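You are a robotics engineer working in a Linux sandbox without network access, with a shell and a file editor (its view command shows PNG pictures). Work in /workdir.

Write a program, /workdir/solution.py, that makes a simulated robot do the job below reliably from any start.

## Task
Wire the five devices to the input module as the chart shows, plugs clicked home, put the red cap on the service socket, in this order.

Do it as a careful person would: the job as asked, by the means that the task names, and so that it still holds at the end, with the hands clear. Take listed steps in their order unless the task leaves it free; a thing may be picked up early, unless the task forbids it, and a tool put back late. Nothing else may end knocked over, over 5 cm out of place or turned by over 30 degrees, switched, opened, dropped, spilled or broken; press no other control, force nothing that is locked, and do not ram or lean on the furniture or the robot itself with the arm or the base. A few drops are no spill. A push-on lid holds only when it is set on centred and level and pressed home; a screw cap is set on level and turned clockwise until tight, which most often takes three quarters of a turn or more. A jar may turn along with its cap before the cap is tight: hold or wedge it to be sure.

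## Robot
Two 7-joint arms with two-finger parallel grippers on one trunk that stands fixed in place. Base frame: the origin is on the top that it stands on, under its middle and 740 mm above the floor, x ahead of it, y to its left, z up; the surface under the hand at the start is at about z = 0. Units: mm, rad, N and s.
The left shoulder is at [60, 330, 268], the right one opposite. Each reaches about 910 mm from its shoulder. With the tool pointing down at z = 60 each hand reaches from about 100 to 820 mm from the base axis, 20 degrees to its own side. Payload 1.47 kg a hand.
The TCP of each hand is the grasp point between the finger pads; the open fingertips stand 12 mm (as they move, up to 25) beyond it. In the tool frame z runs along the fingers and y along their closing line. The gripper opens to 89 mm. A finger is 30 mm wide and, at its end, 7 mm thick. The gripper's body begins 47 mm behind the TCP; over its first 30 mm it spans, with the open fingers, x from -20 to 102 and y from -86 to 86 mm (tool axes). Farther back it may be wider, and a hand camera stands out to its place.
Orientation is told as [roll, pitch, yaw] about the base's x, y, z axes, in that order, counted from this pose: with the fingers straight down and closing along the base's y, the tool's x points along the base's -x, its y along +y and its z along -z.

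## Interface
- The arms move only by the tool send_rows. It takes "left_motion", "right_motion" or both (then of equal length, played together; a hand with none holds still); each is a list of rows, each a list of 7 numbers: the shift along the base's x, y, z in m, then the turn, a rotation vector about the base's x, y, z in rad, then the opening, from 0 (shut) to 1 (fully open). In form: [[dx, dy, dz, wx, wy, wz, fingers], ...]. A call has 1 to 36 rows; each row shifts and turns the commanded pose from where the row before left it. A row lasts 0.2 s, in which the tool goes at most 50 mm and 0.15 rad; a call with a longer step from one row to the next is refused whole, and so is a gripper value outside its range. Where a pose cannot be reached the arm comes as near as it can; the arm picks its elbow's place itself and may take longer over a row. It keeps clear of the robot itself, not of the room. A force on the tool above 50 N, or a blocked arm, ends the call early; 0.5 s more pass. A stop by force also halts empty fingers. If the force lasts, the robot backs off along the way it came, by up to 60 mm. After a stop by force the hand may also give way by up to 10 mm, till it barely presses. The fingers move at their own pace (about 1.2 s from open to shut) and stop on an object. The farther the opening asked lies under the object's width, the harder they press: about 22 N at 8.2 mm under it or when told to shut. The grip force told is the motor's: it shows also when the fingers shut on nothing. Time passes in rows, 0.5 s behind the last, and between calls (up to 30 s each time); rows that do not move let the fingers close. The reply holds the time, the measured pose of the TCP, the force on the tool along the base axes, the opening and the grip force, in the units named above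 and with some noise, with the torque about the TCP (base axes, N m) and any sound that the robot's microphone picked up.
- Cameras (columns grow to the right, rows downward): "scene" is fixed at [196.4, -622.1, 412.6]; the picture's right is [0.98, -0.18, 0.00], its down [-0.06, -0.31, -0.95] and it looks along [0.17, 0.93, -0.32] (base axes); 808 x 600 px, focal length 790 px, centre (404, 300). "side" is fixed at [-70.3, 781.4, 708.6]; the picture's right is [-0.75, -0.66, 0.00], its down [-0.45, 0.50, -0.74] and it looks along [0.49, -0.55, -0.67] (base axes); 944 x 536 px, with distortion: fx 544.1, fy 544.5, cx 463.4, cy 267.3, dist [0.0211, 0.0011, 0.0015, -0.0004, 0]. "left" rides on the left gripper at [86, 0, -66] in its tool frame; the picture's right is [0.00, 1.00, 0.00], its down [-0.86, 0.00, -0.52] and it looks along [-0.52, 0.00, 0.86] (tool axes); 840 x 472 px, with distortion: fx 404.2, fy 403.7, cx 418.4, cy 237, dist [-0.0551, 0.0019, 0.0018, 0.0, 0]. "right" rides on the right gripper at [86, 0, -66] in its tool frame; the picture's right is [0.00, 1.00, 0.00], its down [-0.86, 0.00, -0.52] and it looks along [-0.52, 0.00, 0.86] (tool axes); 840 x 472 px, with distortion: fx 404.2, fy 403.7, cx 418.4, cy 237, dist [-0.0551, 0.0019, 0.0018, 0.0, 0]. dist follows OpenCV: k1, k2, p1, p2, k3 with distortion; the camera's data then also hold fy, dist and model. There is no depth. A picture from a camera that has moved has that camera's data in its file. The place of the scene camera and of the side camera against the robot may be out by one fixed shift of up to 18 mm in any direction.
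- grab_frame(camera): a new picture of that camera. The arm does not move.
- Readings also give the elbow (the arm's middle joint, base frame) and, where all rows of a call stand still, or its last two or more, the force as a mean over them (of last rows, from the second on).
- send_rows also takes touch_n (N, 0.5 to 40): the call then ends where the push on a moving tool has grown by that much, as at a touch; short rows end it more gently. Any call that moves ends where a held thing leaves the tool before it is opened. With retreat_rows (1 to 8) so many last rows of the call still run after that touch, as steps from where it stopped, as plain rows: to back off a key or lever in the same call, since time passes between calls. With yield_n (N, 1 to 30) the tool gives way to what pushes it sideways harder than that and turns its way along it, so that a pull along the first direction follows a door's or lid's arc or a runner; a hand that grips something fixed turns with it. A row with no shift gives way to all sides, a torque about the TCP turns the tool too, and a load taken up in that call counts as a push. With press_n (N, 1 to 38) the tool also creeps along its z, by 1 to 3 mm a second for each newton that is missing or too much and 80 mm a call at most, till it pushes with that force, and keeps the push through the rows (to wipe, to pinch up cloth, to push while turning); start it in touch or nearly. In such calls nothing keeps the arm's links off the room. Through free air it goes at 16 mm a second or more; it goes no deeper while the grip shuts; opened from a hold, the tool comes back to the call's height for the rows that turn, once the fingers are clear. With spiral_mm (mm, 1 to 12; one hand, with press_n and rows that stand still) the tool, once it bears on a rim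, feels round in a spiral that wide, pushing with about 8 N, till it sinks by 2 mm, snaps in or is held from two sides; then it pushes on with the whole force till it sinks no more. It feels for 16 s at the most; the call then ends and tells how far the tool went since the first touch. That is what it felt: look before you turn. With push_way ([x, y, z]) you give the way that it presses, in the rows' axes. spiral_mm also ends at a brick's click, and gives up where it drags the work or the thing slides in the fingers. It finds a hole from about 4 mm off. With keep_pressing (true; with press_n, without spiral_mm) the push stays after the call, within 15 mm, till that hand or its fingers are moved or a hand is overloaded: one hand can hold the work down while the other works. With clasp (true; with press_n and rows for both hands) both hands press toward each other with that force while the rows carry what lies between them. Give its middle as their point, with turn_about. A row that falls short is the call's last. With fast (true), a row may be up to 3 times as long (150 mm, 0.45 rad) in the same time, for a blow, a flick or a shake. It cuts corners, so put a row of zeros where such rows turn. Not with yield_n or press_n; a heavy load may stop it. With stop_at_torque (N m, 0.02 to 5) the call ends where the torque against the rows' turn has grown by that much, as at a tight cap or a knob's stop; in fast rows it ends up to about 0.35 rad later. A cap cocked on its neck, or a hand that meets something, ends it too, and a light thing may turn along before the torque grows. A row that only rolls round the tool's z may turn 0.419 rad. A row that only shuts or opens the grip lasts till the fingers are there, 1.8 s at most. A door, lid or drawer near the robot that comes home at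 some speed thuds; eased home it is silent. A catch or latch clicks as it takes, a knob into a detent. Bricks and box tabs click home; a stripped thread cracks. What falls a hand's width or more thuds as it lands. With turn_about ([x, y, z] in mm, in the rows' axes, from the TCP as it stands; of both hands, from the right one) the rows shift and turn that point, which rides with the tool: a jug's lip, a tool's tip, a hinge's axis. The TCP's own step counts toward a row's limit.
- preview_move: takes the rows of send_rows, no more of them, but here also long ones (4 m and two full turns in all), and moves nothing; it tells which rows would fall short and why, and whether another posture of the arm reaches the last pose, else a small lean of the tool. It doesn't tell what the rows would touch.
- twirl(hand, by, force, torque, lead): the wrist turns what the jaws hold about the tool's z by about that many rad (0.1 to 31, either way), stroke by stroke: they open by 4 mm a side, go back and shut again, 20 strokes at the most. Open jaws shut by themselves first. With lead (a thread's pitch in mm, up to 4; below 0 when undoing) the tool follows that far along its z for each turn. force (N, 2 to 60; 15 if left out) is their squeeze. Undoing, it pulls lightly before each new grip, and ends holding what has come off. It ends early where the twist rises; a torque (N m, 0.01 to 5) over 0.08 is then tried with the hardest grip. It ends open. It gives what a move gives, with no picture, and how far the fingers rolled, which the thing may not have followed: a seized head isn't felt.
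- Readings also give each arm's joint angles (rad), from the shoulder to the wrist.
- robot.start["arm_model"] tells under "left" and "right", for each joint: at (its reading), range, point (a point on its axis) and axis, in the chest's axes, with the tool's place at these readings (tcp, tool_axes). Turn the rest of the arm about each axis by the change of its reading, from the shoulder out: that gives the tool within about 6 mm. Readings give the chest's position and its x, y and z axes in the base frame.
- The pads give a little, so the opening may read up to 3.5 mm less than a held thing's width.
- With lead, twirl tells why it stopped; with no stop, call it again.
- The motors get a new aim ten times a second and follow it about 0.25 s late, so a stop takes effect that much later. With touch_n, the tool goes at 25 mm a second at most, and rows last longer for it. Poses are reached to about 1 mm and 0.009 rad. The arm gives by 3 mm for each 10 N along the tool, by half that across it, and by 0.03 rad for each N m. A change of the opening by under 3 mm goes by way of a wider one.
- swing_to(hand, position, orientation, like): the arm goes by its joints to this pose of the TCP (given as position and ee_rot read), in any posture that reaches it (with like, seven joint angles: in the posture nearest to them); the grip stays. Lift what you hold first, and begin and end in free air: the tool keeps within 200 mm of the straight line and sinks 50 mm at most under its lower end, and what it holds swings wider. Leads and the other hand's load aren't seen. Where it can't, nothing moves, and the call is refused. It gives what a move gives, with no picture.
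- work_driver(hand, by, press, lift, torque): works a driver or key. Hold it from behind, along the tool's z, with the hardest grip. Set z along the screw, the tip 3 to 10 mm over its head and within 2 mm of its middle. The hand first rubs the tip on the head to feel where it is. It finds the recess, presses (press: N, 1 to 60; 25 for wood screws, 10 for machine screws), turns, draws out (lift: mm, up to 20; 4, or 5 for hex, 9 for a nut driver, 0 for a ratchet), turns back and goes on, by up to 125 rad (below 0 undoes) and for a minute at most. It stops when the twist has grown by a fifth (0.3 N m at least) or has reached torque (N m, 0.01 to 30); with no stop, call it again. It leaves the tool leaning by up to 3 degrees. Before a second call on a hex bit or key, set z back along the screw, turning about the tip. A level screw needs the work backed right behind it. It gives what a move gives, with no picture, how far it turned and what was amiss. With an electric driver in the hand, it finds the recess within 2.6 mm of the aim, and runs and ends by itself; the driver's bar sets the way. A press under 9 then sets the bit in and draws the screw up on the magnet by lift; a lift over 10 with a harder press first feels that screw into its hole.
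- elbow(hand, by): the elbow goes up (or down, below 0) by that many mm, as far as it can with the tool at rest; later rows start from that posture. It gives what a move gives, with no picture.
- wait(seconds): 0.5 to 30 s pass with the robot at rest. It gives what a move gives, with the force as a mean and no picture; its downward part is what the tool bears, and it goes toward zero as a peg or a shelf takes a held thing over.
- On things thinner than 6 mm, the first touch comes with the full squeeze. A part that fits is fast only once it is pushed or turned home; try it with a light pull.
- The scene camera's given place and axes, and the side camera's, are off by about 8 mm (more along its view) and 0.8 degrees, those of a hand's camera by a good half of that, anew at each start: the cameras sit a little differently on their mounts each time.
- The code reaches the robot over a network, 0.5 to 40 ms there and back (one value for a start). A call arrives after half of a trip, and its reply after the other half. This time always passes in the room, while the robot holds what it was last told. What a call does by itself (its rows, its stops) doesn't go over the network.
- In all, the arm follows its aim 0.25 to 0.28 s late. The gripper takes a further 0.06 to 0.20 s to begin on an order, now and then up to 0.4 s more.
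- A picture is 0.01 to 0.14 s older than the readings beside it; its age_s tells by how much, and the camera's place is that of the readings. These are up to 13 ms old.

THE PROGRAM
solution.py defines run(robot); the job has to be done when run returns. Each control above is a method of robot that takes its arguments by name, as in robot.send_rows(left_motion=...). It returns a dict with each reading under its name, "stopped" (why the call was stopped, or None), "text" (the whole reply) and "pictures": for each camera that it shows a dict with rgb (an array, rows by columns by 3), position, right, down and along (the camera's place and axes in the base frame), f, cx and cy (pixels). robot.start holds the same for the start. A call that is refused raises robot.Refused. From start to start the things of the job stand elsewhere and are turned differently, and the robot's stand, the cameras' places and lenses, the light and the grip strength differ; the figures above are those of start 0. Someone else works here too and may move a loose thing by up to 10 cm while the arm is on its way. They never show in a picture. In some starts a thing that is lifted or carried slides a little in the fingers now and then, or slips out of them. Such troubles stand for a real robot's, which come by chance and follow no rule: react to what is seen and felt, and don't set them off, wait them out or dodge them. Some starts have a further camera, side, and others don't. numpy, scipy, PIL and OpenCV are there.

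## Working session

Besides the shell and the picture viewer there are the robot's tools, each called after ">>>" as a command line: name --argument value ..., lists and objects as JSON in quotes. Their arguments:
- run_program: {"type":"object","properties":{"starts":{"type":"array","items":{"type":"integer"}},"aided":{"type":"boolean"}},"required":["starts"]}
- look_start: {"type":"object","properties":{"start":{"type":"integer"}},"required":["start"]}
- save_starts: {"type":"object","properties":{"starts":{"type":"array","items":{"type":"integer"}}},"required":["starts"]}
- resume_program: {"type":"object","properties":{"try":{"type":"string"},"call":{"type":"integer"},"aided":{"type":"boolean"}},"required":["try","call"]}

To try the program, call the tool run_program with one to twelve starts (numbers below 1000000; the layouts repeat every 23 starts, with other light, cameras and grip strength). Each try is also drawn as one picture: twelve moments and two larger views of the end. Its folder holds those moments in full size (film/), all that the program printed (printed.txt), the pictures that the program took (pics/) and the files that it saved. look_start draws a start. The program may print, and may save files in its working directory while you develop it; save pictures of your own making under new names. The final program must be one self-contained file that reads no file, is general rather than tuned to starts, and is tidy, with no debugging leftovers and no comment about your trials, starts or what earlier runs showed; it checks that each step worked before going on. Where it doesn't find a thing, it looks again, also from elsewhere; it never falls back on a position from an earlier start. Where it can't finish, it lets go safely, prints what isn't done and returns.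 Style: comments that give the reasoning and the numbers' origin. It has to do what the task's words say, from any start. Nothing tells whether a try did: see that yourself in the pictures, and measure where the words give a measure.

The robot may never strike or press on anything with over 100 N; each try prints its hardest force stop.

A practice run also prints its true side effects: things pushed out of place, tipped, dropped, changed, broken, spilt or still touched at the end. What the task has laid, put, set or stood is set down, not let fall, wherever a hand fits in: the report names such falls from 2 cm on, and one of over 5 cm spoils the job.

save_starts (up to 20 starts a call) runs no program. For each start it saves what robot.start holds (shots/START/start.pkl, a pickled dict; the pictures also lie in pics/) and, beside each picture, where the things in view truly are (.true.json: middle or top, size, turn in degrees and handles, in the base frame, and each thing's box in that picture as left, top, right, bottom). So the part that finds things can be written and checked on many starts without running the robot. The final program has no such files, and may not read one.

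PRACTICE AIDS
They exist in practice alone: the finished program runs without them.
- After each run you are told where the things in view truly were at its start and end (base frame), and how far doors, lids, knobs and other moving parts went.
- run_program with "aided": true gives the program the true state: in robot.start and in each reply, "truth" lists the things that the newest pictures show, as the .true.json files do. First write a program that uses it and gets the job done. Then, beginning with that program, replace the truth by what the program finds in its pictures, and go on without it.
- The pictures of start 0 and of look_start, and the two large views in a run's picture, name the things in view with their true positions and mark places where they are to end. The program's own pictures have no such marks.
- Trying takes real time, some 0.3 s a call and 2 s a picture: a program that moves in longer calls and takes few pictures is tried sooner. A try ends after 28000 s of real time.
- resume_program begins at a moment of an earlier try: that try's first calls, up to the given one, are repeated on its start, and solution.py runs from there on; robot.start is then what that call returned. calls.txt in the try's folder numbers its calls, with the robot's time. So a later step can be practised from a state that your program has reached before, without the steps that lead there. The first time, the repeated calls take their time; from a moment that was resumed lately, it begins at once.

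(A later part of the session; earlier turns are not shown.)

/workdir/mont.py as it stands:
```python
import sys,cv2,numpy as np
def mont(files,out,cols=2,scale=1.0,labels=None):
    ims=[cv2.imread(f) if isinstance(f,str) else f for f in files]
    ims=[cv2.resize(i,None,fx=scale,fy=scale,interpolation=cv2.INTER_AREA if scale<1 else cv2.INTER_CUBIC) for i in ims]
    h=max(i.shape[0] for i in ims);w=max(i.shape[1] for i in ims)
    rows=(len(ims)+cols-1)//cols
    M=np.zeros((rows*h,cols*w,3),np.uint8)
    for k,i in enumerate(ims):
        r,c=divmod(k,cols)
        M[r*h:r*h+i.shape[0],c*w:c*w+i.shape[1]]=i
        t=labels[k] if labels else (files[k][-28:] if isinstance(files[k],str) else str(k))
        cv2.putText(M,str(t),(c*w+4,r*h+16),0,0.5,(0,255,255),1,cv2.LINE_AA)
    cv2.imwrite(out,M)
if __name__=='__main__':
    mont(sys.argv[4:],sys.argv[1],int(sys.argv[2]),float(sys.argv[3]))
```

```bash
cd /workdir && cat src/70_job.py dev_tail.py
```

```text
# ---------------------------------------------------------------- the job

LEAD_OF = {socket: lead for lead, pair in CHART.items() for socket in pair}
NOSE_LENGTH = NOSE - NUT_FRONT
PUSH_N = 20  # the latches take at 12 to 15 N
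CAP_GAP = 2 * CAP_R + 12
# Where the cap can wait: beyond the last device, so that no wired cable hangs over it.
CAP_SPOTS = [(x, SOCKET_Y["PORTE"] - aside, CAP_HEIGHT / 2)
             for x, aside in ((-25, 75), (-70, 65), (-15, 110), (-120, 65))]


def backed_off(socket, gap):
    """The plug lined up with its socket, the nose this far before the face."""
    return Plug(seated(socket).at(-NOSE_LENGTH - gap), AHEAD)


def is_in_mouth(plug, socket):
    """Whether the plug's nose is in this socket, home or not."""
    return np.linalg.norm(plug.at(NOSE - NOSE_LENGTH / 2) - socket_point(socket)) < 12


class Job:
    def __init__(self, robot):
        self.hands = {name: Hand(robot, name) for name in ("left", "right")}
        self.hand = self.hands["left"]  # the one at work; the other is parked
        self.failures = (Trouble, robot.Refused)
        self.loose = {lead: [] for lead in CHART}  # plugs as last seen
        self.wired = set()
        self.setbacks = dict.fromkeys(SOCKET_Y, 0)
        self.stagings = dict.fromkeys(SOCKET_Y, 0)
        self.misses = []  # where a grasp came to nothing
        self.cap = None
        self.capped = False

    # ------------------------------------------------------------ arms

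    def engage(self, name, posture, ys=()):
        """Put one arm to work in this posture. If it is to reach far across, the other gives way."""
        hand, other = self.hands[name], self.hands["right" if name == "left" else "left"]
        other.park()
        if any(hand.own_side(y) < -170 for y in ys) and other.posture == "inward":
            hand.park()
            other.take_posture("outward")
        hand.take_posture(posture)
        self.hand = hand

    def arm_choices(self, ys):
        """The (arm, posture) that may serve all these places, the likeliest first."""
        strains = {}
        for (name, hand), posture in itertools.product(self.hands.items(), POSTURES):
            low, high = POSTURES[posture][2]
            own = hand.own_side(np.array(ys))
            beyond = max(low - own.min(), own.max() - high, 0)
            if beyond < 230:
                change = 10 * (hand is not self.hand) + 25 * (posture != hand.posture)
                strains[name, posture] = beyond + change + 0.05 * abs(own.mean() - (low + high) / 2)
        return sorted(strains, key=strains.get)

    def engage_able(self, ys, is_able, setbacks=0):
        """Engage an arm that passes this test of its reach, if there is one. Setbacks give others a turn."""
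        choices = self.arm_choices(ys)
        for name, posture in choices[setbacks // 2:] + choices[:setbacks // 2]:
            self.engage(name, posture, ys)
            if is_able():
                return True
        return False

    def look_over(self, x, y):
        """A stereo pair from above this place, seen between the open fingers; its base runs across the cables."""
        return self.hand.look_down(x, (y - 35, y + 35), tilt=np.interp(x, (-70, -30), (-18, -10)))

    # ------------------------------------------------------------ what lies where

    def get_bearings(self):
        """Calibrate both hands and take stock, each on its own half of the bench."""
        station = (430, 0, 0, 0)  # only where to start looking: about the middle of the arms' reach
        for hand in self.hands.values():
            hand.park()
        views = []
        for name in self.hands:
            self.engage(name, "inward")
            self.hand.calibrate(station)
            station = self.hand.calibration[6:10]
            views += self.scan_half()
        self.take_stock(views)

    def scan_half(self, shift=0):
        ys = (10, 130, 250) if self.hand.side > 0 else (-110, -230, -350)
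        low, high = POSTURES[self.hand.posture][2]
        own = np.clip(self.hand.own_side(np.array(ys) + shift), low, high + 40)
        return self.hand.look_down(-130, self.hand.side * own - self.hand.calibration[7], 235 + abs(shift), -28, gap=0)

    def survey(self, shift=0):
        """Look over the whole bench again."""
        views = []
        for name in sorted(self.hands, key=lambda name: name != self.hand.name):
            self.engage(name, "inward")
            views += self.scan_half(shift)
        self.take_stock(views)

    def take_stock(self, views):
        self.loose = {lead: [] for lead in CHART}
        self.update(views)
        self.cap = find_cap(views)

    def update(self, views):
        """Bring up to date what these pictures show: which plugs are home, and where the others are."""
        for socket in sorted(self.wired):
            out = seating(views, LEAD_OF[socket], socket)
            if out is not None and out > 3:
                print(f"The plug in {socket} is not home.")
                self.wired.remove(socket)
        for lead, sockets in CHART.items():
            homes = [seated(socket) for socket in sockets if socket in self.wired]
            if len(homes) == 2:
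                self.loose[lead] = []
                continue
            seen = [plug for plug in find_plugs(views, lead) if plug.score > 0.45 and plug.centre[0] < -8
                    and all(np.linalg.norm(plug.centre - home.centre) > 20 for home in homes)]
            for plug in seen[:2 - len(homes)]:
                plug.cable = trace_cable(views, lead, plug)
                plug.covers = find_covers(views, lead, plug)
            unseen = [plug for plug in self.loose[lead]
                      if sum(view.shows_well(plug.centre, 25) for view in views) < 2
                      and all(np.linalg.norm(plug.centre - other.centre) > 40 for other in seen)]
            self.loose[lead] = (seen + unseen)[:2 - len(homes)]

    def assignment(self):
        """The plug for each socket, such that no lead crosses itself; None if a plug is missing."""
        plugs = {socket: seated(socket) for socket in self.wired}
        for lead, sockets in CHART.items():
            free = sorted(set(sockets) - self.wired, key=SOCKET_Y.get)
            if len(self.loose[lead]) < len(free):
                return None
            plugs.update(zip(free, sorted(self.loose[lead], key=lambda plug: plug.at(-50)[1])))
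        return plugs

    def choose_move(self, favourite=None):
        """(socket, plug, STAGED or WIRED) of the best next move."""
        for shift in (0, 40, -40, None):
            plugs = self.assignment()
            if plugs:
                break
            if shift is None:
                raise Trouble("a plug is nowhere to be seen")
            self.survey(shift)
        costs = plan_moves(plugs, self.wired)
        for socket, goal in costs:
            costs[socket, goal] += (0.002 * abs(plugs[socket].centre[1] - self.hand.pose.tcp[1])
                                    + 2.5 * self.setbacks[socket] - 1.5 * (socket == favourite)
                                    + 6 * self.stagings[socket] * (goal == STAGED))
        socket, goal = min(costs, key=costs.get)
        return socket, plugs[socket], goal

    def courses(self):
        plugs = self.assignment()
        return {lead: lead_course(*(plugs[socket] for socket in pair)) for lead, pair in CHART.items()}

    def loose_things(self, but):
        """All loose plugs but one, and the cap."""
        things = [plug for plugs in self.loose.values() for plug in plugs] + [self.cap]
        return [thing for thing in things if thing is not None and thing is not but]

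    def check_wiring(self):
        """Look at every socket from close by; plugs that are not home count as loose again."""
        before = set(self.wired)
        for y in sorted((245, 25, -280), key=lambda y: abs(y - self.hand.pose.tcp[1])):
            if any(abs(SOCKET_Y[socket] - y) < 130 for socket in self.wired):
                self.engage(*self.arm_choices((y,))[0])
                self.update(self.hand.look_down(-90, (y - 45, y + 45), tilt=-5))
        pops = [place for hand in self.hands.values() for place in hand.pops]
        for hand in self.hands.values():
            hand.pops.clear()
        if len(pops) > len(before - self.wired):
            # A plug can lose its latch without coming out: those near the sound are pressed again.
            for socket in sorted(self.wired):
                if any(abs(SOCKET_Y[socket] - place[1]) < 110 for place in pops):
                    self.wired.remove(socket)
                    self.loose[LEAD_OF[socket]].append(seated(socket))

    # ------------------------------------------------------------ taking and leaving things

    def take(self, pose, width, what):
        """Come down from above on a thing of this width and shut the fingers on it, and on nothing else."""
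        hand = self.hand
        self.misses.append(pose.tcp)
        # The first move ends with the fingertips just over the thing; the short second one is truer,
        # and slow, as the tips may meet the table.
        for height, step in ((17, 8), (0, 3)):
            goal = pose.moved(height * UP)
            hand.move(goal.at_height(hand.pose.tcp[2]), goal, step=step, settle=0, touch_n=4)
            if hand.pose.tcp[2] > goal.tcp[2] + 6:
                raise Trouble(f"something is in the fingers' way to {what}")
        hand.move(gap=0, settle=1)
        if not width - 2 < hand.reading("opening") < width + 2.5:
            raise Trouble(f"the fingers missed {what}")
        self.misses.pop()

    def put_down(self, pose):
        """Lower the held thing till it, or the fingertips, all but touch the table, and let go."""
        pose = pose.moved((1 + max(-tip_height(pose), 0)) * UP)
        self.hand.move(pose.moved(14 * UP), step=20, settle=0)
        self.hand.move(pose, step=2.5, settle=0, touch_n=4)
        self.let_go()

    def let_go(self):
        hand = self.hand
        hand.move(gap=float(hand.reading("opening")) + 10, settle=1)
        out = hand.pose.moved(-35 * hand.pose.axes[:, 2])
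        hand.move(out, out.moved(30 * UP - 10 * AHEAD), step=25, settle=0)

    def push_home(self, way):
        """Push along the way, feeling round in a spiral if stopped at the mouth. True if it clicks."""
        push_way = (self.hand.to_base @ way).tolist()
        return heard(self.hand.move(press_n=PUSH_N, spiral_mm=5, push_way=push_way), "snap")

    def recover(self):
        """After a setback: set down what is held, before the sockets, and get clear."""
        hand = self.hand
        here = hand.pose
        if hand.gap == 0 and hand.reading("opening") > 2:
            if here.tcp[2] > 45:
                back = here.moved(min(LANE_X - here.tcp[0], 0) * AHEAD)
                heading = np.degrees(np.arctan2(-here.axes[1, 0], -here.axes[0, 0]))
                level = aim(*back.tcp, 10 * (hand.reading("opening") < NUT_R + CAP_R), heading)
                hand.move(back, level, step=20, settle=0)
                self.put_down(level.at_height(0))
            else:
                self.let_go()
        elif here.tcp[2] < TRAVEL_Z - 10:
            hand.move(here.moved(-10 * here.axes[:, 2]), here.at_height(TRAVEL_Z), step=25, settle=0)

    # ------------------------------------------------------------ moving one plug

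    def free_place(self, socket, plug, y):
        """A spot near the lane, at about this y, where the plug can be laid down and taken up again."""
        others = [(course, [end in self.wired for end in CHART[lead]])
                  for lead, course in self.courses().items() if lead != LEAD_OF[socket]]
        things = beads(self.loose_things(plug))[0]

        def cost(place):
            # Let go, a plug swings round by up to 40 degrees and rolls, as its cable relaxes.
            swung = [Plug(place.centre, pointing(heading, 0)) for heading in (-35, 0, 35)]
            nearest = np.linalg.norm(place.at(ALONG_PLUG)[:, None] - things, axis=2).min(initial=100)
            return (sum(finger_cost(lying, *other) for lying in swung for other in others) / 3
                    + 8 * ramp(nearest, 45, 15) + 0.03 * np.linalg.norm(place.centre[:2] - (LANE_X, y)))

        return min((Plug(np.array([x, y + aside, NUT_R]), AHEAD) for x in (-80, -105, -130)
                    for aside in range(-60, 61, 15)), key=cost)

    def destinations(self, socket, plug, goal):
        """Where the plug might be taken, the wanted place first, then ever humbler ones."""
        if goal == WIRED:
            yield seated(socket)
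        for share in (1, 0.5, 0):
            place = self.free_place(socket, plug, plug.centre[1] + share * (SOCKET_Y[socket] - plug.centre[1]))
            yield place
        yield Plug(place.centre, pointing(plug.heading - np.clip(plug.heading, -70, 70), 0))

    def ranked(self, find_grasps, socket, plug, views):
        grasps = find_grasps(plug, LEAD_OF[socket], self.wired, self.loose_things(plug), views)
        for grasp in grasps:
            grasp.cost += 4 * sum(np.linalg.norm(grasp.pose.tcp - miss) < 10 for miss in self.misses)
        return sorted(grasps, key=lambda grasp: grasp.cost)

    def suitable(self, grasps, socket, place):
        """(grasp, poses to go through) of the best grasps that can serve this place, one for each tilt."""
        plugging, options = is_in_mouth(place, socket), []
        for grasp in grasps:
            # Laying the plug down first, with the best grasp, costs about 3.
            if grasp.cost > grasps[0].cost + (3 if plugging else 6):
                break
            if any(np.allclose(grasp.pose.axes, other.pose.axes) for other, _ in options):
                continue
            if not plugging:
                options.append((grasp, carrying_way(grasp.grip, grasp.pose, laid_at(grasp.grip, place))))
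            elif grasp.pluggable:
                _, roll, room = plugging_pose(grasp.grip, socket, self.wired)
                if room > 3:
                    options.append((grasp, carrying_way(grasp.grip, grasp.pose, place, roll)))
        return options

    def first_reachable(self, options):
        return next((grasp for grasp, way in options
                     if self.hand.reaches(grasp.pose.at_height(TRAVEL_Z), grasp.pose, *way)), None)

    def bring_arm(self, socket, plug, goal):
        """Engage an arm that can make this move, or else one that can look at the plug."""
        grasps, setbacks = self.ranked(plug_grasps, socket, plug, []), self.setbacks[socket]
        for place in self.destinations(socket, plug, goal):
            options = self.suitable(grasps, socket, place)
            ys = (plug.centre[1], place.centre[1])
            if options and self.engage_able(ys, lambda: self.first_reachable(options), setbacks):
                return
        self.engage_able((plug.centre[1],), lambda: True, setbacks)

    def move_a_plug(self):
        socket, plug, goal = self.choose_move()
        try:
< truncated lines 300-347 >
...any(run < NEAR_COVER and len(crossings(path, courses[other])) for other, run in plug.covers.items())
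        if self.draw_out(socket, plug, views, grasp.cost + 7 * twists if grasp else 30):
            return
        if not grasp:
            raise Trouble(f"no way to take the plug for {socket}")
        refuge = self.free_place(socket, plug, SOCKET_Y[socket])
        grip = self.pick(lead, plug, grasp, views)
        self.loose[lead] = [other for other in self.loose[lead] if other is not plug]
        try:
            if is_in_mouth(plug, socket) and is_in_mouth(place, socket):
                # A plug that was home already does not click again.
                if self.push_home(AHEAD) or place.centre[0] - plug.centre[0] < 2.5:
                    return self.leave_home(socket)
            if plug.centre[2] > 25 or plug.at(NOSE)[0] > -8 or is_covered(plug, lead, views):
                with contextlib.suppress(OutOfReach):
                    hand.move(hand.pose.moved(-28 * plug.axis * (1, 1, 0) + 2 * UP), step=10, settle=0)
            if not is_in_mouth(place, socket):
                return self.lay_down(socket, grip, place)
            if self.plug_in(socket, grip):
                return self.leave_home(socket)
            self.lay_down(socket, grip, refuge)
        except self.failures:
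            self.loose[lead].append(Plug(np.array([LANE_X, hand.pose.tcp[1], NUT_R]), AHEAD))
            raise
        raise Trouble(f"the plug does not go into {socket}")

    def leave_home(self, socket):
        self.let_go()
        self.wired.add(socket)

    def lay_down(self, socket, grip, place):
        *way, end = carrying_way(grip, self.hand.pose, laid_at(grip, place))
        self.hand.move(*way, step=25, settle=0)
        self.put_down(end)
        self.loose[LEAD_OF[socket]].append(place)
        self.stagings[socket] += 1

    def pick(self, lead, plug, grasp, views):
        """Take hold of the plug after a last look, as it may have been moved; return it in the tool's frame."""
        hand = self.hand
        hand.travel(grasp.pose.moved(HOVER * UP), gap=grasp.gap)
        view = hand.look()
        now = fit_plug([view, *views], lead, plug, (1, 1, 1, 2, 2))
        if view.shows(now.centre) and edge_match(view, lead, now.centre[None], now.axis[None], 1.5)[0] < 0.3:
            raise Trouble(f"the {lead} plug is no longer where it was")
        self.take(grasp.pose.moved((now.centre - plug.centre) * (1, 1, 0)), 2 * NUT_R, f"the {lead} plug")
        grip = hand.pose.to_tool(now)
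        return Plug(grip.centre * (1, 0, 1), unit(grip.axis * (1, 0, 1)))  # the pads have lined it up

    def plug_in(self, socket, grip):
        """Carry the held plug to its socket and push it home. True if it has clicked."""
        hand, lead = self.hand, LEAD_OF[socket]
        _, roll, _ = plugging_pose(grip, socket, self.wired)
        hand.move(*carrying_way(grip, hand.pose, backed_off(socket, 22), roll), step=25)
        for _ in range(2):
            # The plug may have slid or pitched between the pads, so it is measured before each push.
            held = fit_held_plug(hand.look(), lead, hand.pose.from_tool(grip))
            grip = hand.pose.to_tool(held)
            home, _, room = plugging_pose(grip, socket, self.wired)
            if held.score < 0.5 or room < 0 or abs(held.pitch) > 25:
                break
            hand.move(*(home.moved(-(NOSE_LENGTH + gap) * AHEAD) for gap in (14, 5)), step=8)
            if self.push_home(AHEAD):
                return True
            hand.move(hand.pose.moved(-12 * AHEAD), home.moved(-(NOSE_LENGTH + 22) * AHEAD), step=8)
        return False

    def wire(self):
        if any(hand.pops for hand in self.hands.values()):
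            self.check_wiring()
        self.move_a_plug()
        if len(self.wired) == len(SOCKET_Y):
            self.check_wiring()

    # ------------------------------------------------------------ the cap

    def pick_cap(self, goal):
        """Take the cap from above with an arm that reaches the goal; return it in the tool's frame, and the views."""
        for shift in (0, 40, -40):
            if self.cap is None:
                self.survey(shift)
        if self.cap is None:
            raise Trouble("the cap is nowhere to be seen")
        # The fingertips stay 4 mm above the cap's rim, and so above the module in the end.
        height = fingertip_reach(2 * CAP_R) + 4
        end = aim(*goal).moved((height - CAP_HEIGHT / 2) * UP)
        reaches = lambda pose: self.hand.reaches(pose.at_height(TRAVEL_Z), pose, *cap_way(pose, end), end)
        x, y, _ = self.cap.centre
        if not self.engage_able((y, goal[1]), lambda: reaches(aim(x, y, height))):
            raise Trouble("no arm reaches the cap")
        hand, views = self.hand, self.look_over(x, y)
        seen = find_cap(views)
        self.cap = seen
        if seen is None or np.linalg.norm(seen.centre[:2] - (x, y)) > 45:
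            raise Trouble("the cap is no longer where it was")

        def cost(pose):
            plugs = self.loose_things(seen) + [seated(socket) for socket in self.wired]
            room = min(housing_room(pose, CAP_GAP), plug_room(pose, CAP_GAP, plugs))
            return cable_cost(pose, CAP_GAP, views, CHART) + 2 * (1 + pose.axes[0, 0]) + 20 * ramp(room, 6, 0)

        poses = [aim(*seen.centre[:2], height, 0, heading) for heading in range(-75, 76, 15)]
        pose = next(filter(reaches, sorted(poses, key=cost)), None)
        if pose is None:
            raise Trouble("the cap is out of reach")
        hand.travel(pose.moved(HOVER * UP), gap=CAP_GAP)
        view = hand.look()
        now = fit_cap([view, *views], seen)
        if cap_match(view, now.centre[None], UP[None], 1.5)[0] < 0.4:
            raise Trouble("the cap is no longer where it was")
        self.take(pose.moved((now.centre - seen.centre) * (1, 1, 0)), 2 * CAP_R, "the cap")
        grip = hand.pose.to_tool(now)
        return Plug(grip.centre * (1, 0, 1), grip.axis), views

    def cap_is_in_the_way(self):
        return self.cap is not None and self.cap.centre[1] > SOCKET_Y["PORTE"] - 45

    def set_cap_aside(self):
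        grip, views = self.pick_cap(CAP_SPOTS[0])
        around = box_points((-17, 17), (-26, 26), (3, 3), 3)[None]
        spot = np.array(min(CAP_SPOTS, key=lambda spot: clutter(views, [*CHART, "red"], spot + around).sum() // 10))
        pose = holding_cap(grip, spot)
        self.hand.move(*cap_way(self.hand.pose, pose), step=25, settle=0)
        self.put_down(pose)
        self.cap = Plug(spot, UP)

    def put_cap_on(self):
        grip, _ = self.pick_cap(CAP_HOME)
        hand = self.hand
        hand.move(*cap_way(hand.pose, holding_cap(grip, CAP_HOME)), step=30)
        for _ in range(3):
            # Between the pads a thing slides downward rather than sideways.
            held = fit_cap([hand.look()], hand.pose.from_tool(grip), (0.02, 0, 0.004), hand.pose.axes[:, 1], lean=6)
            grip = hand.pose.to_tool(held)
            if held.score < 0.5 or held.pitch < 70:
                raise Trouble("the cap sits badly in the fingers")
            home = holding_cap(grip, CAP_HOME)
            hand.move(home.moved((SERVICE_LENGTH + 5) * UP), step=8)
            clicked = self.push_home(-UP)
            # The cap may also slide up between the pads before its latch takes.
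            if clicked or hand.pose.tcp[2] < home.tcp[2] + 2:
                self.let_go()
                return self.check_cap(clicked)
            hand.move(hand.pose.moved(12 * UP), home.moved(25 * UP), step=8)
        raise Trouble("the cap does not go on")

    def check_cap(self, clicked):
        """See that the cap is on; if it has not clicked, press it with the shut fingertips."""
        hand = self.hand
        hand.move(aim(-20, 0, 140, 20), gap=60)
        cap = fit_cap([hand.look()], Plug(CAP_HOME, UP), (0.1, 0, 0))
        if cap.score < 0.5 or np.linalg.norm(cap.centre - CAP_HOME) > 5:
            self.cap = None
            raise Trouble("the cap is not on the service socket")
        if not clicked:
            touching = aim(*CAP_HOME).moved((CAP_HEIGHT / 2 + fingertip_reach(0)) * UP)
            above = [pose.at_height(TRAVEL_Z) for pose in (hand.pose, touching)]
            hand.move(*above, touching.moved(8 * UP), gap=0, step=20)
            hand.move(press_n=PUSH_N, settle=12)
            hand.move(touching.at_height(TRAVEL_Z), step=20)
        self.capped = True

    # ------------------------------------------------------------ all of it

    def persist(self, step, done, setbacks):
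        """Repeat a step until it is done or has gone wrong so many times."""
        for _ in range(40):
            if done() or setbacks == 0:
                break
            try:
                step()
            except self.failures as trouble:
                print(f"Setback: {trouble}.")
                setbacks -= 1
                for _ in range(3):
                    with contextlib.suppress(*self.failures):
                        self.recover()
                        break
        return done()

    def do(self):
        if not self.persist(self.get_bearings, lambda: any(self.loose.values()), 3):
            return
        self.persist(self.set_cap_aside, lambda: not self.cap_is_in_the_way(), 3)
        if self.persist(self.wire, lambda: len(self.wired) == len(SOCKET_Y), 14):
            self.persist(self.put_cap_on, lambda: self.capped, 6)

    def finish(self):
        for hand in self.hands.values():
            with contextlib.suppress(*self.failures):
                hand.park()
        undone = [f"the {LEAD_OF[socket]} plug in {socket}" for socket in SOCKET_Y if socket not in self.wired]
        undone += ["the cap on the service socket"] * (not self.capped)
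        print("Not done: " + ", ".join(undone) + "." if undone else "All ten plugs are home and the cap is on.")


def run(robot):
    job = Job(robot)
    job.do()
    job.finish()


# ======== development only ========
import pickle, time, traceback
np.set_printoptions(precision=1, suppress=True, linewidth=200)
SUM = []; LOG = []; CTX = ['start']; DET = open('detail.txt', 'w')
def det(*a): print(*a, file=DET, flush=True)
def note(*a): SUM.append(' '.join(map(str, a)))
_print = print
def print(*a, **k):
    if not k:
        note(*a); det('PRINT', *a)
        if str(a[0]).startswith(('   push', '   held', '    ')): return
        a = (' '.join(map(str, a))[:900 if 'Traceback' in str(a[0]) or 'Error' in str(a[0]) else 110],)
    _print(*a, **k)
def _wrap(cls, name, after):
    f = getattr(cls, name)
    def g(self, *a, **k):
        try: r = f(self, *a, **k)
        except Exception as e:
            after(self, a, k, e); raise
        after(self, a, k, r); return r
    setattr(cls, name, g)
def _ctx(cls, name, show=lambda s, *a, **k: ''):
    f = getattr(cls, name)
    def g(self, *a, **k):
        CTX.append(name); t = show(self, *a, **k); det('>>', name, t)
        if t: SUM.append(t)
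        try: return f(self, *a, **k)
        finally: CTX.pop()
    setattr(cls, name, g)
def _look(self):
    o = self.robot.grab_frame(camera=self.name); c = o['pictures'][self.name]
    LOG.append(dict(hand=self.name, cam={**c, 'rgb': cv2.imencode('.png', c['rgb'])[1]}, opening=float(self.reading('opening')), cal=self.calibration.copy(),
                    tag=CTX[-1], truth=o.get('truth', []), p=self.pose.tcp, R=self.pose.axes))
    det('   pic', len(LOG) - 1, CTX[-1])
    return View(c, float(self.reading('opening')), self.calibration)
Hand.look = _look
def _moved(s, a, k, r):
    ex = [l.replace('the force on the tool changed by as much as was asked', 'TOUCH').split('; the commanded')[0][:150] for l in s.reply['text'].split('\n') if not l.startswith(('left_', 'right_', 'clock', 'chest', 'left joints', 'right joints', 'stops so far'))]
    det('  ', s.name[0], s.reply['clock'], s.pose.tcp, 'e', s.pose.tcp - a[-1].tcp if a else '', 'f', s.reading('wrist_force'), 'o', s.reading('opening'), {q: k[q] for q in k if q.endswith(('_n', '_mm'))} or '', ex or '')
    if any('heard' in l and 'snap' not in l for l in ex): note('   ', s.reply['clock'], CTX[-1], [l for l in ex if 'heard' in l])
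_wrap(Hand, 'move', _moved)
_wrap(Hand, 'reaches', lambda s, a, k, r: r is True or det('   unreachable', s.name, s.posture, a[1 % len(a)].tcp, a[-1].tcp))
_wrap(Hand, 'calibrate', lambda s, a, k, r: det('cal', s.name, s.calibration))
P = lambda p: f"({p.centre[0]:.0f},{p.centre[1]:.0f},{p.centre[2]:.0f} h{p.heading:.0f} p{p.pitch:.0f} s{p.score:.2f})"
_wrap(Job, 'update', lambda s, a, k, r: det('   loose', {l[:3]: ' '.join(map(P, v)) for l, v in s.loose.items() if v}))
_wrap(Job, 'take_stock', lambda s, a, k, r: note('stock', sum(map(len, s.loose.values())), [(l[:3], round(p.centre[1]), {k[:3]: round(v) for k, v in p.covers.items()}) for l in s.loose for p in s.loose[l] if p.covers], s.cap and P(s.cap)))
_wrap(Job, 'choose_move', lambda s, a, k, r: det('   choice', r if isinstance(r, Exception) else (r[0], P(r[1]), r[2])))
for n in ('put_down', 'plug_in', 'recover', 'check_wiring', 'pick_cap', 'set_cap_aside', 'put_cap_on', 'scan_half', 'look_over', 'bring_arm'): _ctx(Job, n)
_ctx(Job, 'lay_down', lambda s, so, g, p: f'   lay {P(p)}'); _ctx(Hand, 'calibrate'); _ctx(Job, 'check_cap', lambda s, c: f'clicked {c}')
_wrap(Hand, 'take_posture', lambda s, a, k, r: det('   posture', s.name, a, s.reply['clock'], s.reading('joint angles').round(2).tolist()))
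_wrap(Job, 'push_home', lambda s, a, k, r: r is True or print('   push', CTX[-1], 'no snap', s.hand.pose.tcp))
_wrap(Job, 'draw_out', lambda s, a, k, r: r is False or note('   DRAW worth', round(a[3], 1), '->', P(a[1]), r if r is not True else ''))
_ctx(Job, 'draw_out')
_ctx(Job, 'carry_out', lambda s, so, p, g, v: f"{s.hand.reply['clock']:.0f}s #{len(LOG)} {s.hand.name[0]}{s.hand.posture[0]} {LEAD_OF[so]} {so} {P(p)} {'STAGE' if g == STAGED else ''} {' '.join(k[:3] + str(round(d)) for k, d in p.covers.items())}")
_ctx(Job, 'pick', lambda s, l, p, g, v: '' if g.cost < 1.5 and g.pluggable else f"   cost {g.cost:.1f} gap {g.gap} {P(g.grip)}")
def _fn(name, after):
    f = globals()[name]
    def g(*a, **k):
        r = f(*a, **k); after(a, r); return r
    globals()[name] = g
def _held(a, r):
    d = r.at(NOSE) - a[2].at(NOSE); t = f"   held {P(r)} nose moved {d}"; det(t)
    if np.abs(d).max() > 2.5: print(t)
_fn('fit_held_plug', _held)
_fn('seating', lambda a, r: r is not None and det('   seating', a[2], r))
_fn('fit_cap', lambda a, r: det('   fit_cap', len(a[0]), r.centre, round(r.pitch), round(r.score, 2), 'moved', r.centre - a[1].centre))
_fn('is_covered', lambda a, r: r and SUM.append('   covered'))
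_run = run
def run(robot):
    t = time.process_time()
    try: _run(robot)
    except Exception: print(traceback.format_exc()[-900:])
    finally:
        pickle.dump(LOG, open('log.pkl', 'wb')); open('sum.txt', 'w').write('\n'.join(SUM) + '\n'); print('cpu', round(time.process_time() - t))
```

```bash
cd /workdir && sed -n 296,350p src/70_job.py; cat det.sh; cat show.py
```

```text
    def move_a_plug(self):
        socket, plug, goal = self.choose_move()
        try:
            # What the look from above shows may change the plan.
            for _ in range(4):
                self.bring_arm(socket, plug, goal)
                views, looked_at = self.look_over(*plug.centre[:2]), (self.hand, plug)
                self.update(views)
                socket, plug, goal = self.choose_move(socket)
                if self.hand is looked_at[0] and np.linalg.norm(plug.centre - looked_at[1].centre) < 45:
                    break
            else:
                raise Trouble("the plugs keep changing their places")
            self.carry_out(socket, plug, goal, views)
        except self.failures:
            self.setbacks[socket] += 1
            raise

    def draw_out(self, socket, plug, views, worth):
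        """Draw the plug out backward by its cable, if that costs less than it is worth. True if done."""
        hand, lead = self.hand, LEAD_OF[socket]
        worth -= 2.5 + 2 * self.stagings[socket]
        if worth < 0 or plug.cable is None:
            return False
        for grasp in self.ranked(cable_grasps, socket, plug, views):
            if grasp.cost > worth:
                break
            if hand.reaches(grasp.pose.at_height(TRAVEL_Z), grasp.pose, grasp.pose.moved(grasp.pull)):
                hand.travel(grasp.pose.moved(HOVER * UP), gap=grasp.gap)
                self.take(grasp.pose, 2 * CABLE_R, f"the {lead} cable")
                self.stagings[socket] += 1
                # A pull of 5 N means that the plug is caught or the cable taut, and pops nothing yet.
                start = hand.pose
                with contextlib.suppress(OutOfReach):
                    hand.move(start.moved(grasp.pull / 5 + 10 * UP), start.moved(grasp.pull + 10 * UP),
                              step=8, settle=0, touch_n=5)
                plug.centre = plug.centre + (hand.pose.tcp - start.tcp) * (1, 1, 0)
                plug.cable, plug.covers = None, {}
                self.put_down(hand.pose.at_height(start.tcp[2]))
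                return True
        return False

    def carry_out(self, socket, plug, goal, views):
        hand, lead = self.hand, LEAD_OF[socket]
        grasps = self.ranked(plug_grasps, socket, plug, views)
        for place in self.destinations(socket, plug, goal):
            grasp = self.first_reachable(self.suitable(grasps, socket, place))
            if grasp:
                break
        path, courses = carry_path(plug, place), self.courses()
        twists = any(run < NEAR_COVER and len(crossings(path, courses[other])) for other, run in plug.covers.items())
        if self.draw_out(socket, plug, views, grasp.cost + 7 * twists if grasp else 30):
            return
        if not grasp:
#!/bin/sh
# det.sh RUN FROMTIME NLINES
awk "/carry_out $2s/{p=1} p" runs/$1/detail.txt | grep -v -e '^   loose' -e '^   seating' -e '^>> look_over' -e '^>> bring' -e 'pic.*look_over' -e 'scan_half' -e 'o 8[89]\.[0-9]  $' | sed -e 's/stopped in row/row/; s/ (left hand)//; s/ (right hand)//; s/{.touch_n.: /T/' | cut -c1-170 | head -$3
import sys,pickle,cv2
from mont import mont
def load(run):
    L=pickle.load(open(f'runs/{run}/log.pkl','rb'))
    for e in L:
        if e['cam']['rgb'].ndim<3: e['cam']['rgb']=cv2.imdecode(e['cam']['rgb'],1)
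    return L
if __name__=='__main__':
    L=load(sys.argv[1]);sel=sys.argv[2].split(',');cols=int(sys.argv[3]);sc=float(sys.argv[4])
    def ok(i,e):
        for s in sel:
            if s==e['tag'] or s==str(i):return True
            if '-' in s and s[0].isdigit():
                a,b=s.split('-')
                if int(a)<=i<=int(b):return True
    I=[i for i,e in enumerate(L) if ok(i,e)]
    mont([L[i]['cam']['rgb'][...,::-1].copy() for i in I],sys.argv[5] if len(sys.argv)>5 else 'v/a.png',cols,sc,[f"{i} {L[i]['tag']} {L[i]['hand']}" for i in I])
```

>>> run_program --starts '[10,12,13,15,17,1]' --aided true

```text
start 10: the simulator could not run this start; take another

start 12: the simulator could not run this start; take another

start 13: the simulator could not run this start; take another

start 15: the simulator could not run this start; take another

start 17: the simulator could not run this start; take another

start 1: the simulator could not run this start; take another
```

```bash
cd /workdir && ls -lt runs | head -12; df -h /workdir /tmp | cat; free -m; du -sh runs shots; ps aux --sort=-%mem | head -5 | cut -c1-200
```

```text
total 112
drwxr-xr-x 4 agent agent 4096 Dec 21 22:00 014_start13
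drwxr-xr-x 4 agent agent 4096 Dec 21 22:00 014_start12
drwxr-xr-x 4 agent agent 4096 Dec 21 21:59 014_start17
drwxr-xr-x 4 agent agent 4096 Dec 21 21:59 014_start1
drwxr-xr-x 4 agent agent 4096 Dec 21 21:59 014_start15
drwxr-xr-x 4 agent agent 4096 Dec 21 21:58 014_start10
drwxr-xr-x 4 agent agent 4096 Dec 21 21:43 013_start10
drwxr-xr-x 4 agent agent 4096 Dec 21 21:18 013_start1
drwxr-xr-x 4 agent agent 4096 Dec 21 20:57 012_start15
drwxr-xr-x 4 agent agent 4096 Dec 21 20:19 011_start10
drwxr-xr-x 4 agent agent 4096 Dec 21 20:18 011_start15
Filesystem      Size  Used Avail Use% Mounted on
/dev/vda        252G  3.3G   78G   4% /
/dev/vda        252G  3.3G   78G   4% /
               total        used        free      shared  buff/cache   available
Mem:            3987         358        3525          13         326        3628
Swap:              0           0           0
1.6G	runs
168M	shots
USER       PID %CPU %MEM    VSZ   RSS TTY      STAT START   TIME COMMAND
root         1  0.5  0.3  68916 14336 ?        S<Ll 18:05   1:14 /process_api --firecracker-init --addr 0.0.0.0:2024 --max-ws-buffer-size 32768 --block-local-connections --log-vsock-port 5002 --contro
agent      446  0.0  0.1   6084  5068 ?        Ss   18:05   0:00 bash /dev/fd/3
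agent     4000  0.0  0.1   7112  4232 ?        R    22:06   0:00 ps aux --sort=-%mem
```

>>> run_program --starts '[10]' --aided true

```text
start 10: the program ran to its end; ended at 712 s after 406 calls; force stops 0; side effects: none; picture: runs/015_start10/film.png
truly, at the start (base frame, mm): yellow lead middle [149.0, 148.0, 3.0]; yellow plug middle [260.0, 205.0, 8.0], turned -84.0 degrees; yellow plug middle [270.0, 117.0, 8.0], turned -84.0 degrees; orange lead middle [212.0, -56.0, 3.0]; orange plug middle [313.0, 17.0, 8.0], turned -75.0 degrees; orange plug middle [337.0, -67.0, 8.0], turned -76.0 degrees; purple lead middle [259.0, 162.0, 7.0]; purple plug middle [380.0, 188.0, 8.0], turned -101.0 degrees; purple plug middle [363.0, 101.0, 8.0], turned -101.0 degrees; black lead middle [229.0, -88.0, 4.0]; black plug middle [362.0, -125.0, 8.0], turned -119.0 degrees; black plug middle [284.0, -188.0, 8.0], turned -125.0 degrees; blue lead middle [260.0, -301.0, 3.0]; blue plug middle [375.0, -253.0, 8.0], turned -88.0 degrees; blue plug middle [379.0, -340.0, 8.0], turned -88.0 degrees; service socket middle [452.0, 0.0, 90.0], turned -90.0 degrees
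truly, at the end (base frame, mm): yellow lead middle [305.0, 193.0, 25.0]; yellow plug middle [413.0, 290.0, 45.0], turned -89.0 degrees; yellow plug middle [412.0, 100.0, 46.0], turned -90.0 degrees; orange lead middle [314.0, -70.0, 23.0]; orange plug middle [412.0, 50.0, 45.0], turned -90.0 degrees; orange plug middle [412.0, -190.0, 45.0], turned -90.0 degrees; purple lead middle [307.0, 98.0, 25.0]; purple plug middle [412.0, 200.0, 46.0], turned -90.0 degrees; purple plug middle [412.0, 0.0, 46.0], turned -90.0 degrees; black lead middle [310.0, -159.0, 24.0]; black plug middle [412.0, -50.0, 46.0], turned -91.0 degrees; black plug middle [412.0, -270.0, 45.0], turned -90.0 degrees; blue lead middle [315.0, -225.0, 28.0]; blue plug middle [412.0, -100.0, 46.0], turned -90.0 degrees; blue plug middle [412.0, -350.0, 46.0], turned -90.0 degrees; service socket middle [452.0, 0.0, 90.0], turned -90.0 degrees
Setback: stopped in row 10 (left hand): the arm was blocked (upper arm on something outside); the commanded po
All ten plugs are home and the cap is on.
cpu 201
```

```bash
cd /workdir && ls -la runs/014_start10 runs/014_start12; cat runs/014_start10/printed.txt runs/014_start12/printed.txt; tail -3 runs/014_start1*/calls.txt; cat runs/015_start10/sum.txt
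```

```text
runs/014_start10:
total 112
drwxr-xr-x  4 agent agent  4096 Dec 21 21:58 .
drwxr-xr-x 31 agent agent  4096 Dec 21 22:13 ..
drwxr-xr-x  2 agent agent  4096 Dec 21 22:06 .link
-rw-r--r--  1 agent agent  7414 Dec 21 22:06 detail.txt
drwxr-xr-x  2 agent agent  4096 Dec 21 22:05 pics
-rw-r--r--  1 agent agent     0 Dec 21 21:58 printed.txt
-rw-r--r--  1 agent agent 89972 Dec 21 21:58 solution.py

runs/014_start12:
total 112
drwxr-xr-x  4 agent agent  4096 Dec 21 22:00 .
drwxr-xr-x 31 agent agent  4096 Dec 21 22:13 ..
drwxr-xr-x  2 agent agent  4096 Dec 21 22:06 .link
-rw-r--r--  1 agent agent  6497 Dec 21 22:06 detail.txt
drwxr-xr-x  2 agent agent  4096 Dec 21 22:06 pics
-rw-r--r--  1 agent agent     0 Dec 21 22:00 printed.txt
-rw-r--r--  1 agent agent 89972 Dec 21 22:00 solution.py
stock 8 [('yel', 205, {'pur': 25}), ('yel', 118, {'pur': 22}), ('ora', -67, {'bla': 139}), ('pur', 190, {'bla': 68}), ('bla', -125, {'ora': 54})] (-94,-297,8 h0 p90 s0.84)
stock 9 [('yel', 118, {'pur': 22}), ('ora', -67, {'bla': 139}), ('pur', 189, {'bla': 68}), ('bla', -125, {'ora': 54})] (-26,-426,7 h0 p90 s0.87)
stock 9 [('yel', 205, {'pur': 26}), ('yel', 117, {'pur': 22}), ('ora', -67, {'bla': 140}), ('pur', 189, {'bla': 66}), ('bla', -125, {'ora': 52})] (-27,-426,8 h0 p90 s0.79)
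stock 10 [('yel', 205, {'pur': 26}), ('yel', 117, {'pur': 20}), ('ora', -67, {'bla': 138}), ('pur', 189, {'bla': 68}), ('bla', -125, {'ora': 54})] (-26,-426,6 h0 p90 s0.77)
196s #39 ri orange VOYANT (-93,-67,9 h14 p-4 s0.96)  
231s #43 ri orange X2 (-114,18,8 h36 p-2 s0.98)  bla88
267s #47 ri purple X3 (-67,101,7 h-11 p-0 s0.96)  
310s #53 li purple CAPTEUR (-49,184,9 h12 p-0 s0.98) STAGE 
   lay (-80,200,8 h0 p0 s0.00)
336s #56 li yellow RIDEAU (-156,136,8 h-10 p-2 s0.93)  pur3
   DRAW worth 20.7 -> (-220,156,8 h-10 p-2 s0.93) 
378s #60 li purple CAPTEUR (-141,223,8 h42 p-1 s0.99)  
410s #64 li yellow RIDEAU (-200,137,7 h-22 p-0 s0.98)  
   covered
Setback: stopped in row 10 (left hand): the arm was blocked (upper arm on something outside); the commanded pose is now the measured one.
444s #67 li yellow X1 (-161,116,8 h7 p-1 s0.91)  pur-21
   DRAW worth 5.8 -> (-216,124,8 h7 p-1 s0.91) 
474s #69 li yellow X1 (-214,109,9 h-18 p-1 s0.99)  
507s #73 li black X4 (-68,-125,8 h-30 p-1 s0.95)  
547s #77 ri blue X5 (-55,-253,8 h2 p-2 s0.98)  
579s #81 ri black CAMERA (-133,-205,7 h-41 p-0 s0.86)  blu44
610s #85 ri blue PORTE (-52,-330,8 h-43 p-2 s0.97)  
639s #89 li yellow RIDEAU (-133,242,8 h37 p-1 s0.99)  
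clicked True
All ten plugs are home and the cap is on.
tail: cannot open 'runs/014_start1*/calls.txt' for reading: No such file or directory
```

View /workdir/runs/015_start10/film.png

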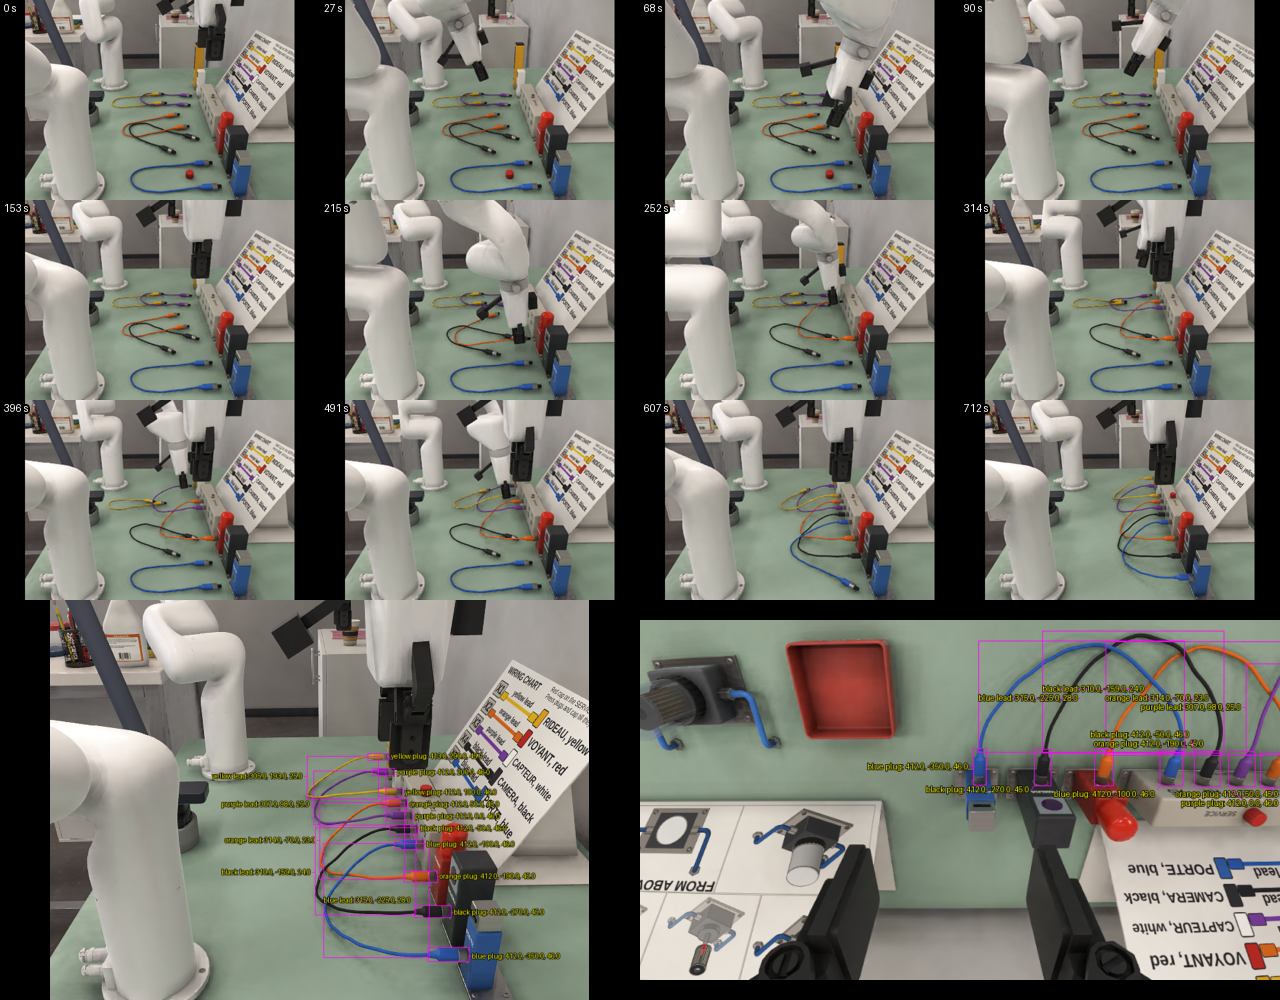

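```bash
cd /workdir && awk '/carry_out 410s/{p=1} p' runs/015_start10/detail.txt | cut -c1-220 | head -40; tail -4 runs/014_start10/detail.txt | cut -c1-200;  tail -4 runs/014_start12/detail.txt | cut -c1-200; dmesg 2>/dev/null | tail -5; cat t_dry.py
```

```text
>> carry_out 410s #64 li yellow RIDEAU (-200,137,7 h-22 p-0 s0.98)  
>> draw_out 
>> pick 
   l 418.1 [-207.8  140.7   78. ] e [ 0.5 -0.1 -0.5] f [-0.5 -0.3  0.1] o 24.5  
   pic 64 pick
   l 420.6 [-207.3  141.2   43.5] e [1.  0.4 0. ] f [-0.2  0.1  0.1] o 24.5 {'touch_n': 4} 
   l 422.5 [-209.6  140.8   27.4] e [-1.3 -0.   0.9] f [0.3 0.2 1. ] o 24.5 {'touch_n': 4} 
   l 423.7 [-209.6  140.7   27.5] e  f [-0.4 -0.4  1.5] o 15.5  
   l 425.8 [-234.7  151.6   29.5] e [0.9 0.4 0. ] f [ 0.2  0.3 -0.4] o 15.5  
>> plug_in 
   l 428.7 [-147.9  242.    75. ] e [-87.1 -58.   12.7] f [-0.7  0.3 -0.4] o 15.5  ['the left upper arm leant on something, up to 56 N', 'hardest press of base, trunk or arm so far: 55 N', 'stopped in row 10 (left hand):
PRINT Setback: stopped in row 10 (left hand): the arm was blocked (upper arm on something outside); the commanded pose is now the measured one.
>> recover 
   l 430.0 [-145.6  244.2   75.4] e [2.3 2.2 0.4] f [-0.2 -0.7 -0.7] o 15.5  ['the left upper arm leant on something, up to 32 N', 'hardest press of base, trunk or arm so far: 55 N']
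>> put_down 
   l 431.0 [-149.2  242.5   41.7] e [-1.3  0.5  0.2] f [0.4 0.7 0.2] o 15.5  ['hardest press of base, trunk or arm so far: 55 N']
   l 433.1 [-147.2  241.3   27.3] e [ 0.7 -0.7 -0.2] f [ 0.5  0.3 -0.5] o 15.5 {'touch_n': 4} ['hardest press of base, trunk or arm so far: 55 N', 'stopped in row 6 (left hand): TOUCH']
   l 434.3 [-147.2  241.4   27.3] e  f [-1.5  0.4 -0.4] o 25.2  ['hardest press of base, trunk or arm so far: 55 N']
   l 435.6 [-163.7  242.6   92.2] e [-0.5  0.7  0.4] f [-0.3 -0.4 -1.1] o 25.2  ['hardest press of base, trunk or arm so far: 55 N']
   choice ('X1', '(-161,115,7 h8 p-1 s0.92)', 2)
>> bring_arm 
   l 438.7 [-99.4 378.8 328.8] e [-0.6 -1.  -1. ] f [-0.6  0.  -0.2] o 25.2  ['hardest press of base, trunk or arm so far: 55 N']
   posture left ('inward',) 440.2 [0.89, -0.98, -0.62, 2.31, -0.51, 1.7, -2.7]
>> look_over 
   l 442.6 [-130.8  149.2  173.9] e [-0.8 -1.2 -1.1] f [0.1 1.2 0.4] o 88.9  ['hardest press of base, trunk or arm so far: 55 N']
   pic 65 look_over
   l 444.0 [-130.    81.5  175.3] e [0.  1.1 0.3] f [-0.4 -0.2  0. ] o 88.9  ['hardest press of base, trunk or arm so far: 55 N']
   pic 66 look_over
   seating CAPTEUR -0.5
   seating X2 -0.5
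   seating X3 -0.5
   loose {'yel': '(-138,240,8 h-3 p-2 s0.99) (-161,116,8 h7 p-1 s0.91)', 'bla': '(-68,-125,8 h-30 p-0 s0.95) (-135,-204,8 h-33 p0 s0.46)', 'blu': '(-55,-253,8 h0 p-2 s0.98) (-52,-340,8 h1 p-2 s0.97)'}
   choice ('X1', '(-161,116,8 h7 p-1 s0.91)', 2)
>> carry_out 444s #67 li yellow X1 (-161,116,8 h7 p-1 s0.91)  pur-21
>> draw_out 
   l 453.2 [-218.8  114.7   76. ] e [ 0.3  0.8 -0.3] f [ 0.5  0.4 -0.4] o 15.8  ['hardest press of base, trunk or arm so far: 55 N']
   l 455.3 [-218.9  113.4   41.9] e [ 0.2 -0.5  0.6] f [ 0.9 -0.6  0.2] o 15.8 {'touch_n': 4} ['hardest press of base, trunk or arm so far: 55 N']
   l 457.3 [-218.4  113.4   25.1] e [ 0.7 -0.5  0.8] f [ 0.4  0.3 -0.1] o 15.8 {'touch_n': 4} ['hardest press of base, trunk or arm so far: 55 N']
   l 458.6 [-218.4  113.5   25. ] e  f [ 0.7  1.  -0.3] o 3.5  ['hardest press of base, trunk or arm so far: 55 N']
   l 461.5 [-273.1  121.6   35.2] e [-0.2  0.7  0.2] f [ 0.1 -0.6 -0.8] o 3.5 {'touch_n': 5} ['hardest press of base, trunk or arm so far: 55 N']
   l 143.4 [-26.   49.8  65.7] e  f [0.2 0.1 0.3] o 25.9  
   l 144.8 [-40.   50.1 130.2] e [-0.2  0.6 -0.3] f [ 0.7 -0.2 -0.4] o 25.9  
   choice ('X3', '(-67,101,8 h-11 p-1 s0.87)', 2)
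>> bring_arm 
>> draw_out 
>> pick 
   r 131.0 [-77.8 -76.2  80.2] e [-1.   1.9  1.9] f [-0.3 -0.2 -0.4] o 24.9  
   pic 27 pick
# offline: planner and grasp choice on logged pictures
import sys,time
from t_trace import *
class R:
    start={};Refused=KeyError
def job(V,wired=()):
    j=Job(R);j.wired=set(wired);j.update(V);return j
for run in sys.argv[1:]:
    j=job(getviews(run,'scan'));plugs=j.assignment()
    if not plugs: print(run,'missing');continue
    t=time.time();c=plan_moves(plugs,set());print(run,round(time.time()-t,1),'s',[(s,g,round(v,1)) for (s,g),v in sorted(c.items(),key=lambda x:x[1])[:4]])
for idx,wired,lead in (([31,32],('X2','X3','X4'),'orange'),([37,38],('X2','X3','X4'),'yellow'),([72,73],('X2','X3','X4','X5','PORTE','CAMERA','X1','RIDEAU'),'orange')):
    V=getviews('013_start10',idx);j=job(V,wired)
    for p in j.loose[lead]:
        t=time.time();G=j.ranked(plug_grasps,CHART[lead][1],p,V);t1=time.time();C=j.ranked(cable_grasps,CHART[lead][1],p,V)
        print(idx,p.centre.round(),p.covers,'direct',[round(g.cost,1) for g in G[:2]],round(t1-t,1),'s draw',[(round(g.cost,1),g.pose.tcp.round().tolist(),g.pull.round().tolist()) for g in C[:2]],round(time.time()-t1,1))
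```

```bash
cd /workdir && grep -n -i "blocked" -B3 -A3 runs/015_start10/calls.txt | cut -c1-250 | head -30; ls runs/015_start10/film; grep -l "outside" runs/*/detail.txt; cat kin.py | head -60
```

```text
00_0s.png
01_27s.png
02_68s.png
03_90s.png
04_153s.png
05_215s.png
06_252s.png
07_314s.png
08_396s.png
09_491s.png
10_607s.png
11_712s.png
runs/015_start10/detail.txt
import pickle,numpy as np
from scipy.spatial.transform import Rotation as Rot
from scipy.optimize import least_squares
np.set_printoptions(precision=2,suppress=True,linewidth=200)
for s in range(23):
    S=pickle.load(open(f'shots/{s}/start.pkl','rb'))
    print(s,np.array(S['left_position']).round(),np.array(S['left_joint angles']),np.array(S['left_elbow']).round(),'|',np.array(S['right_position']).round(),np.array(S['right_joint angles']))
```

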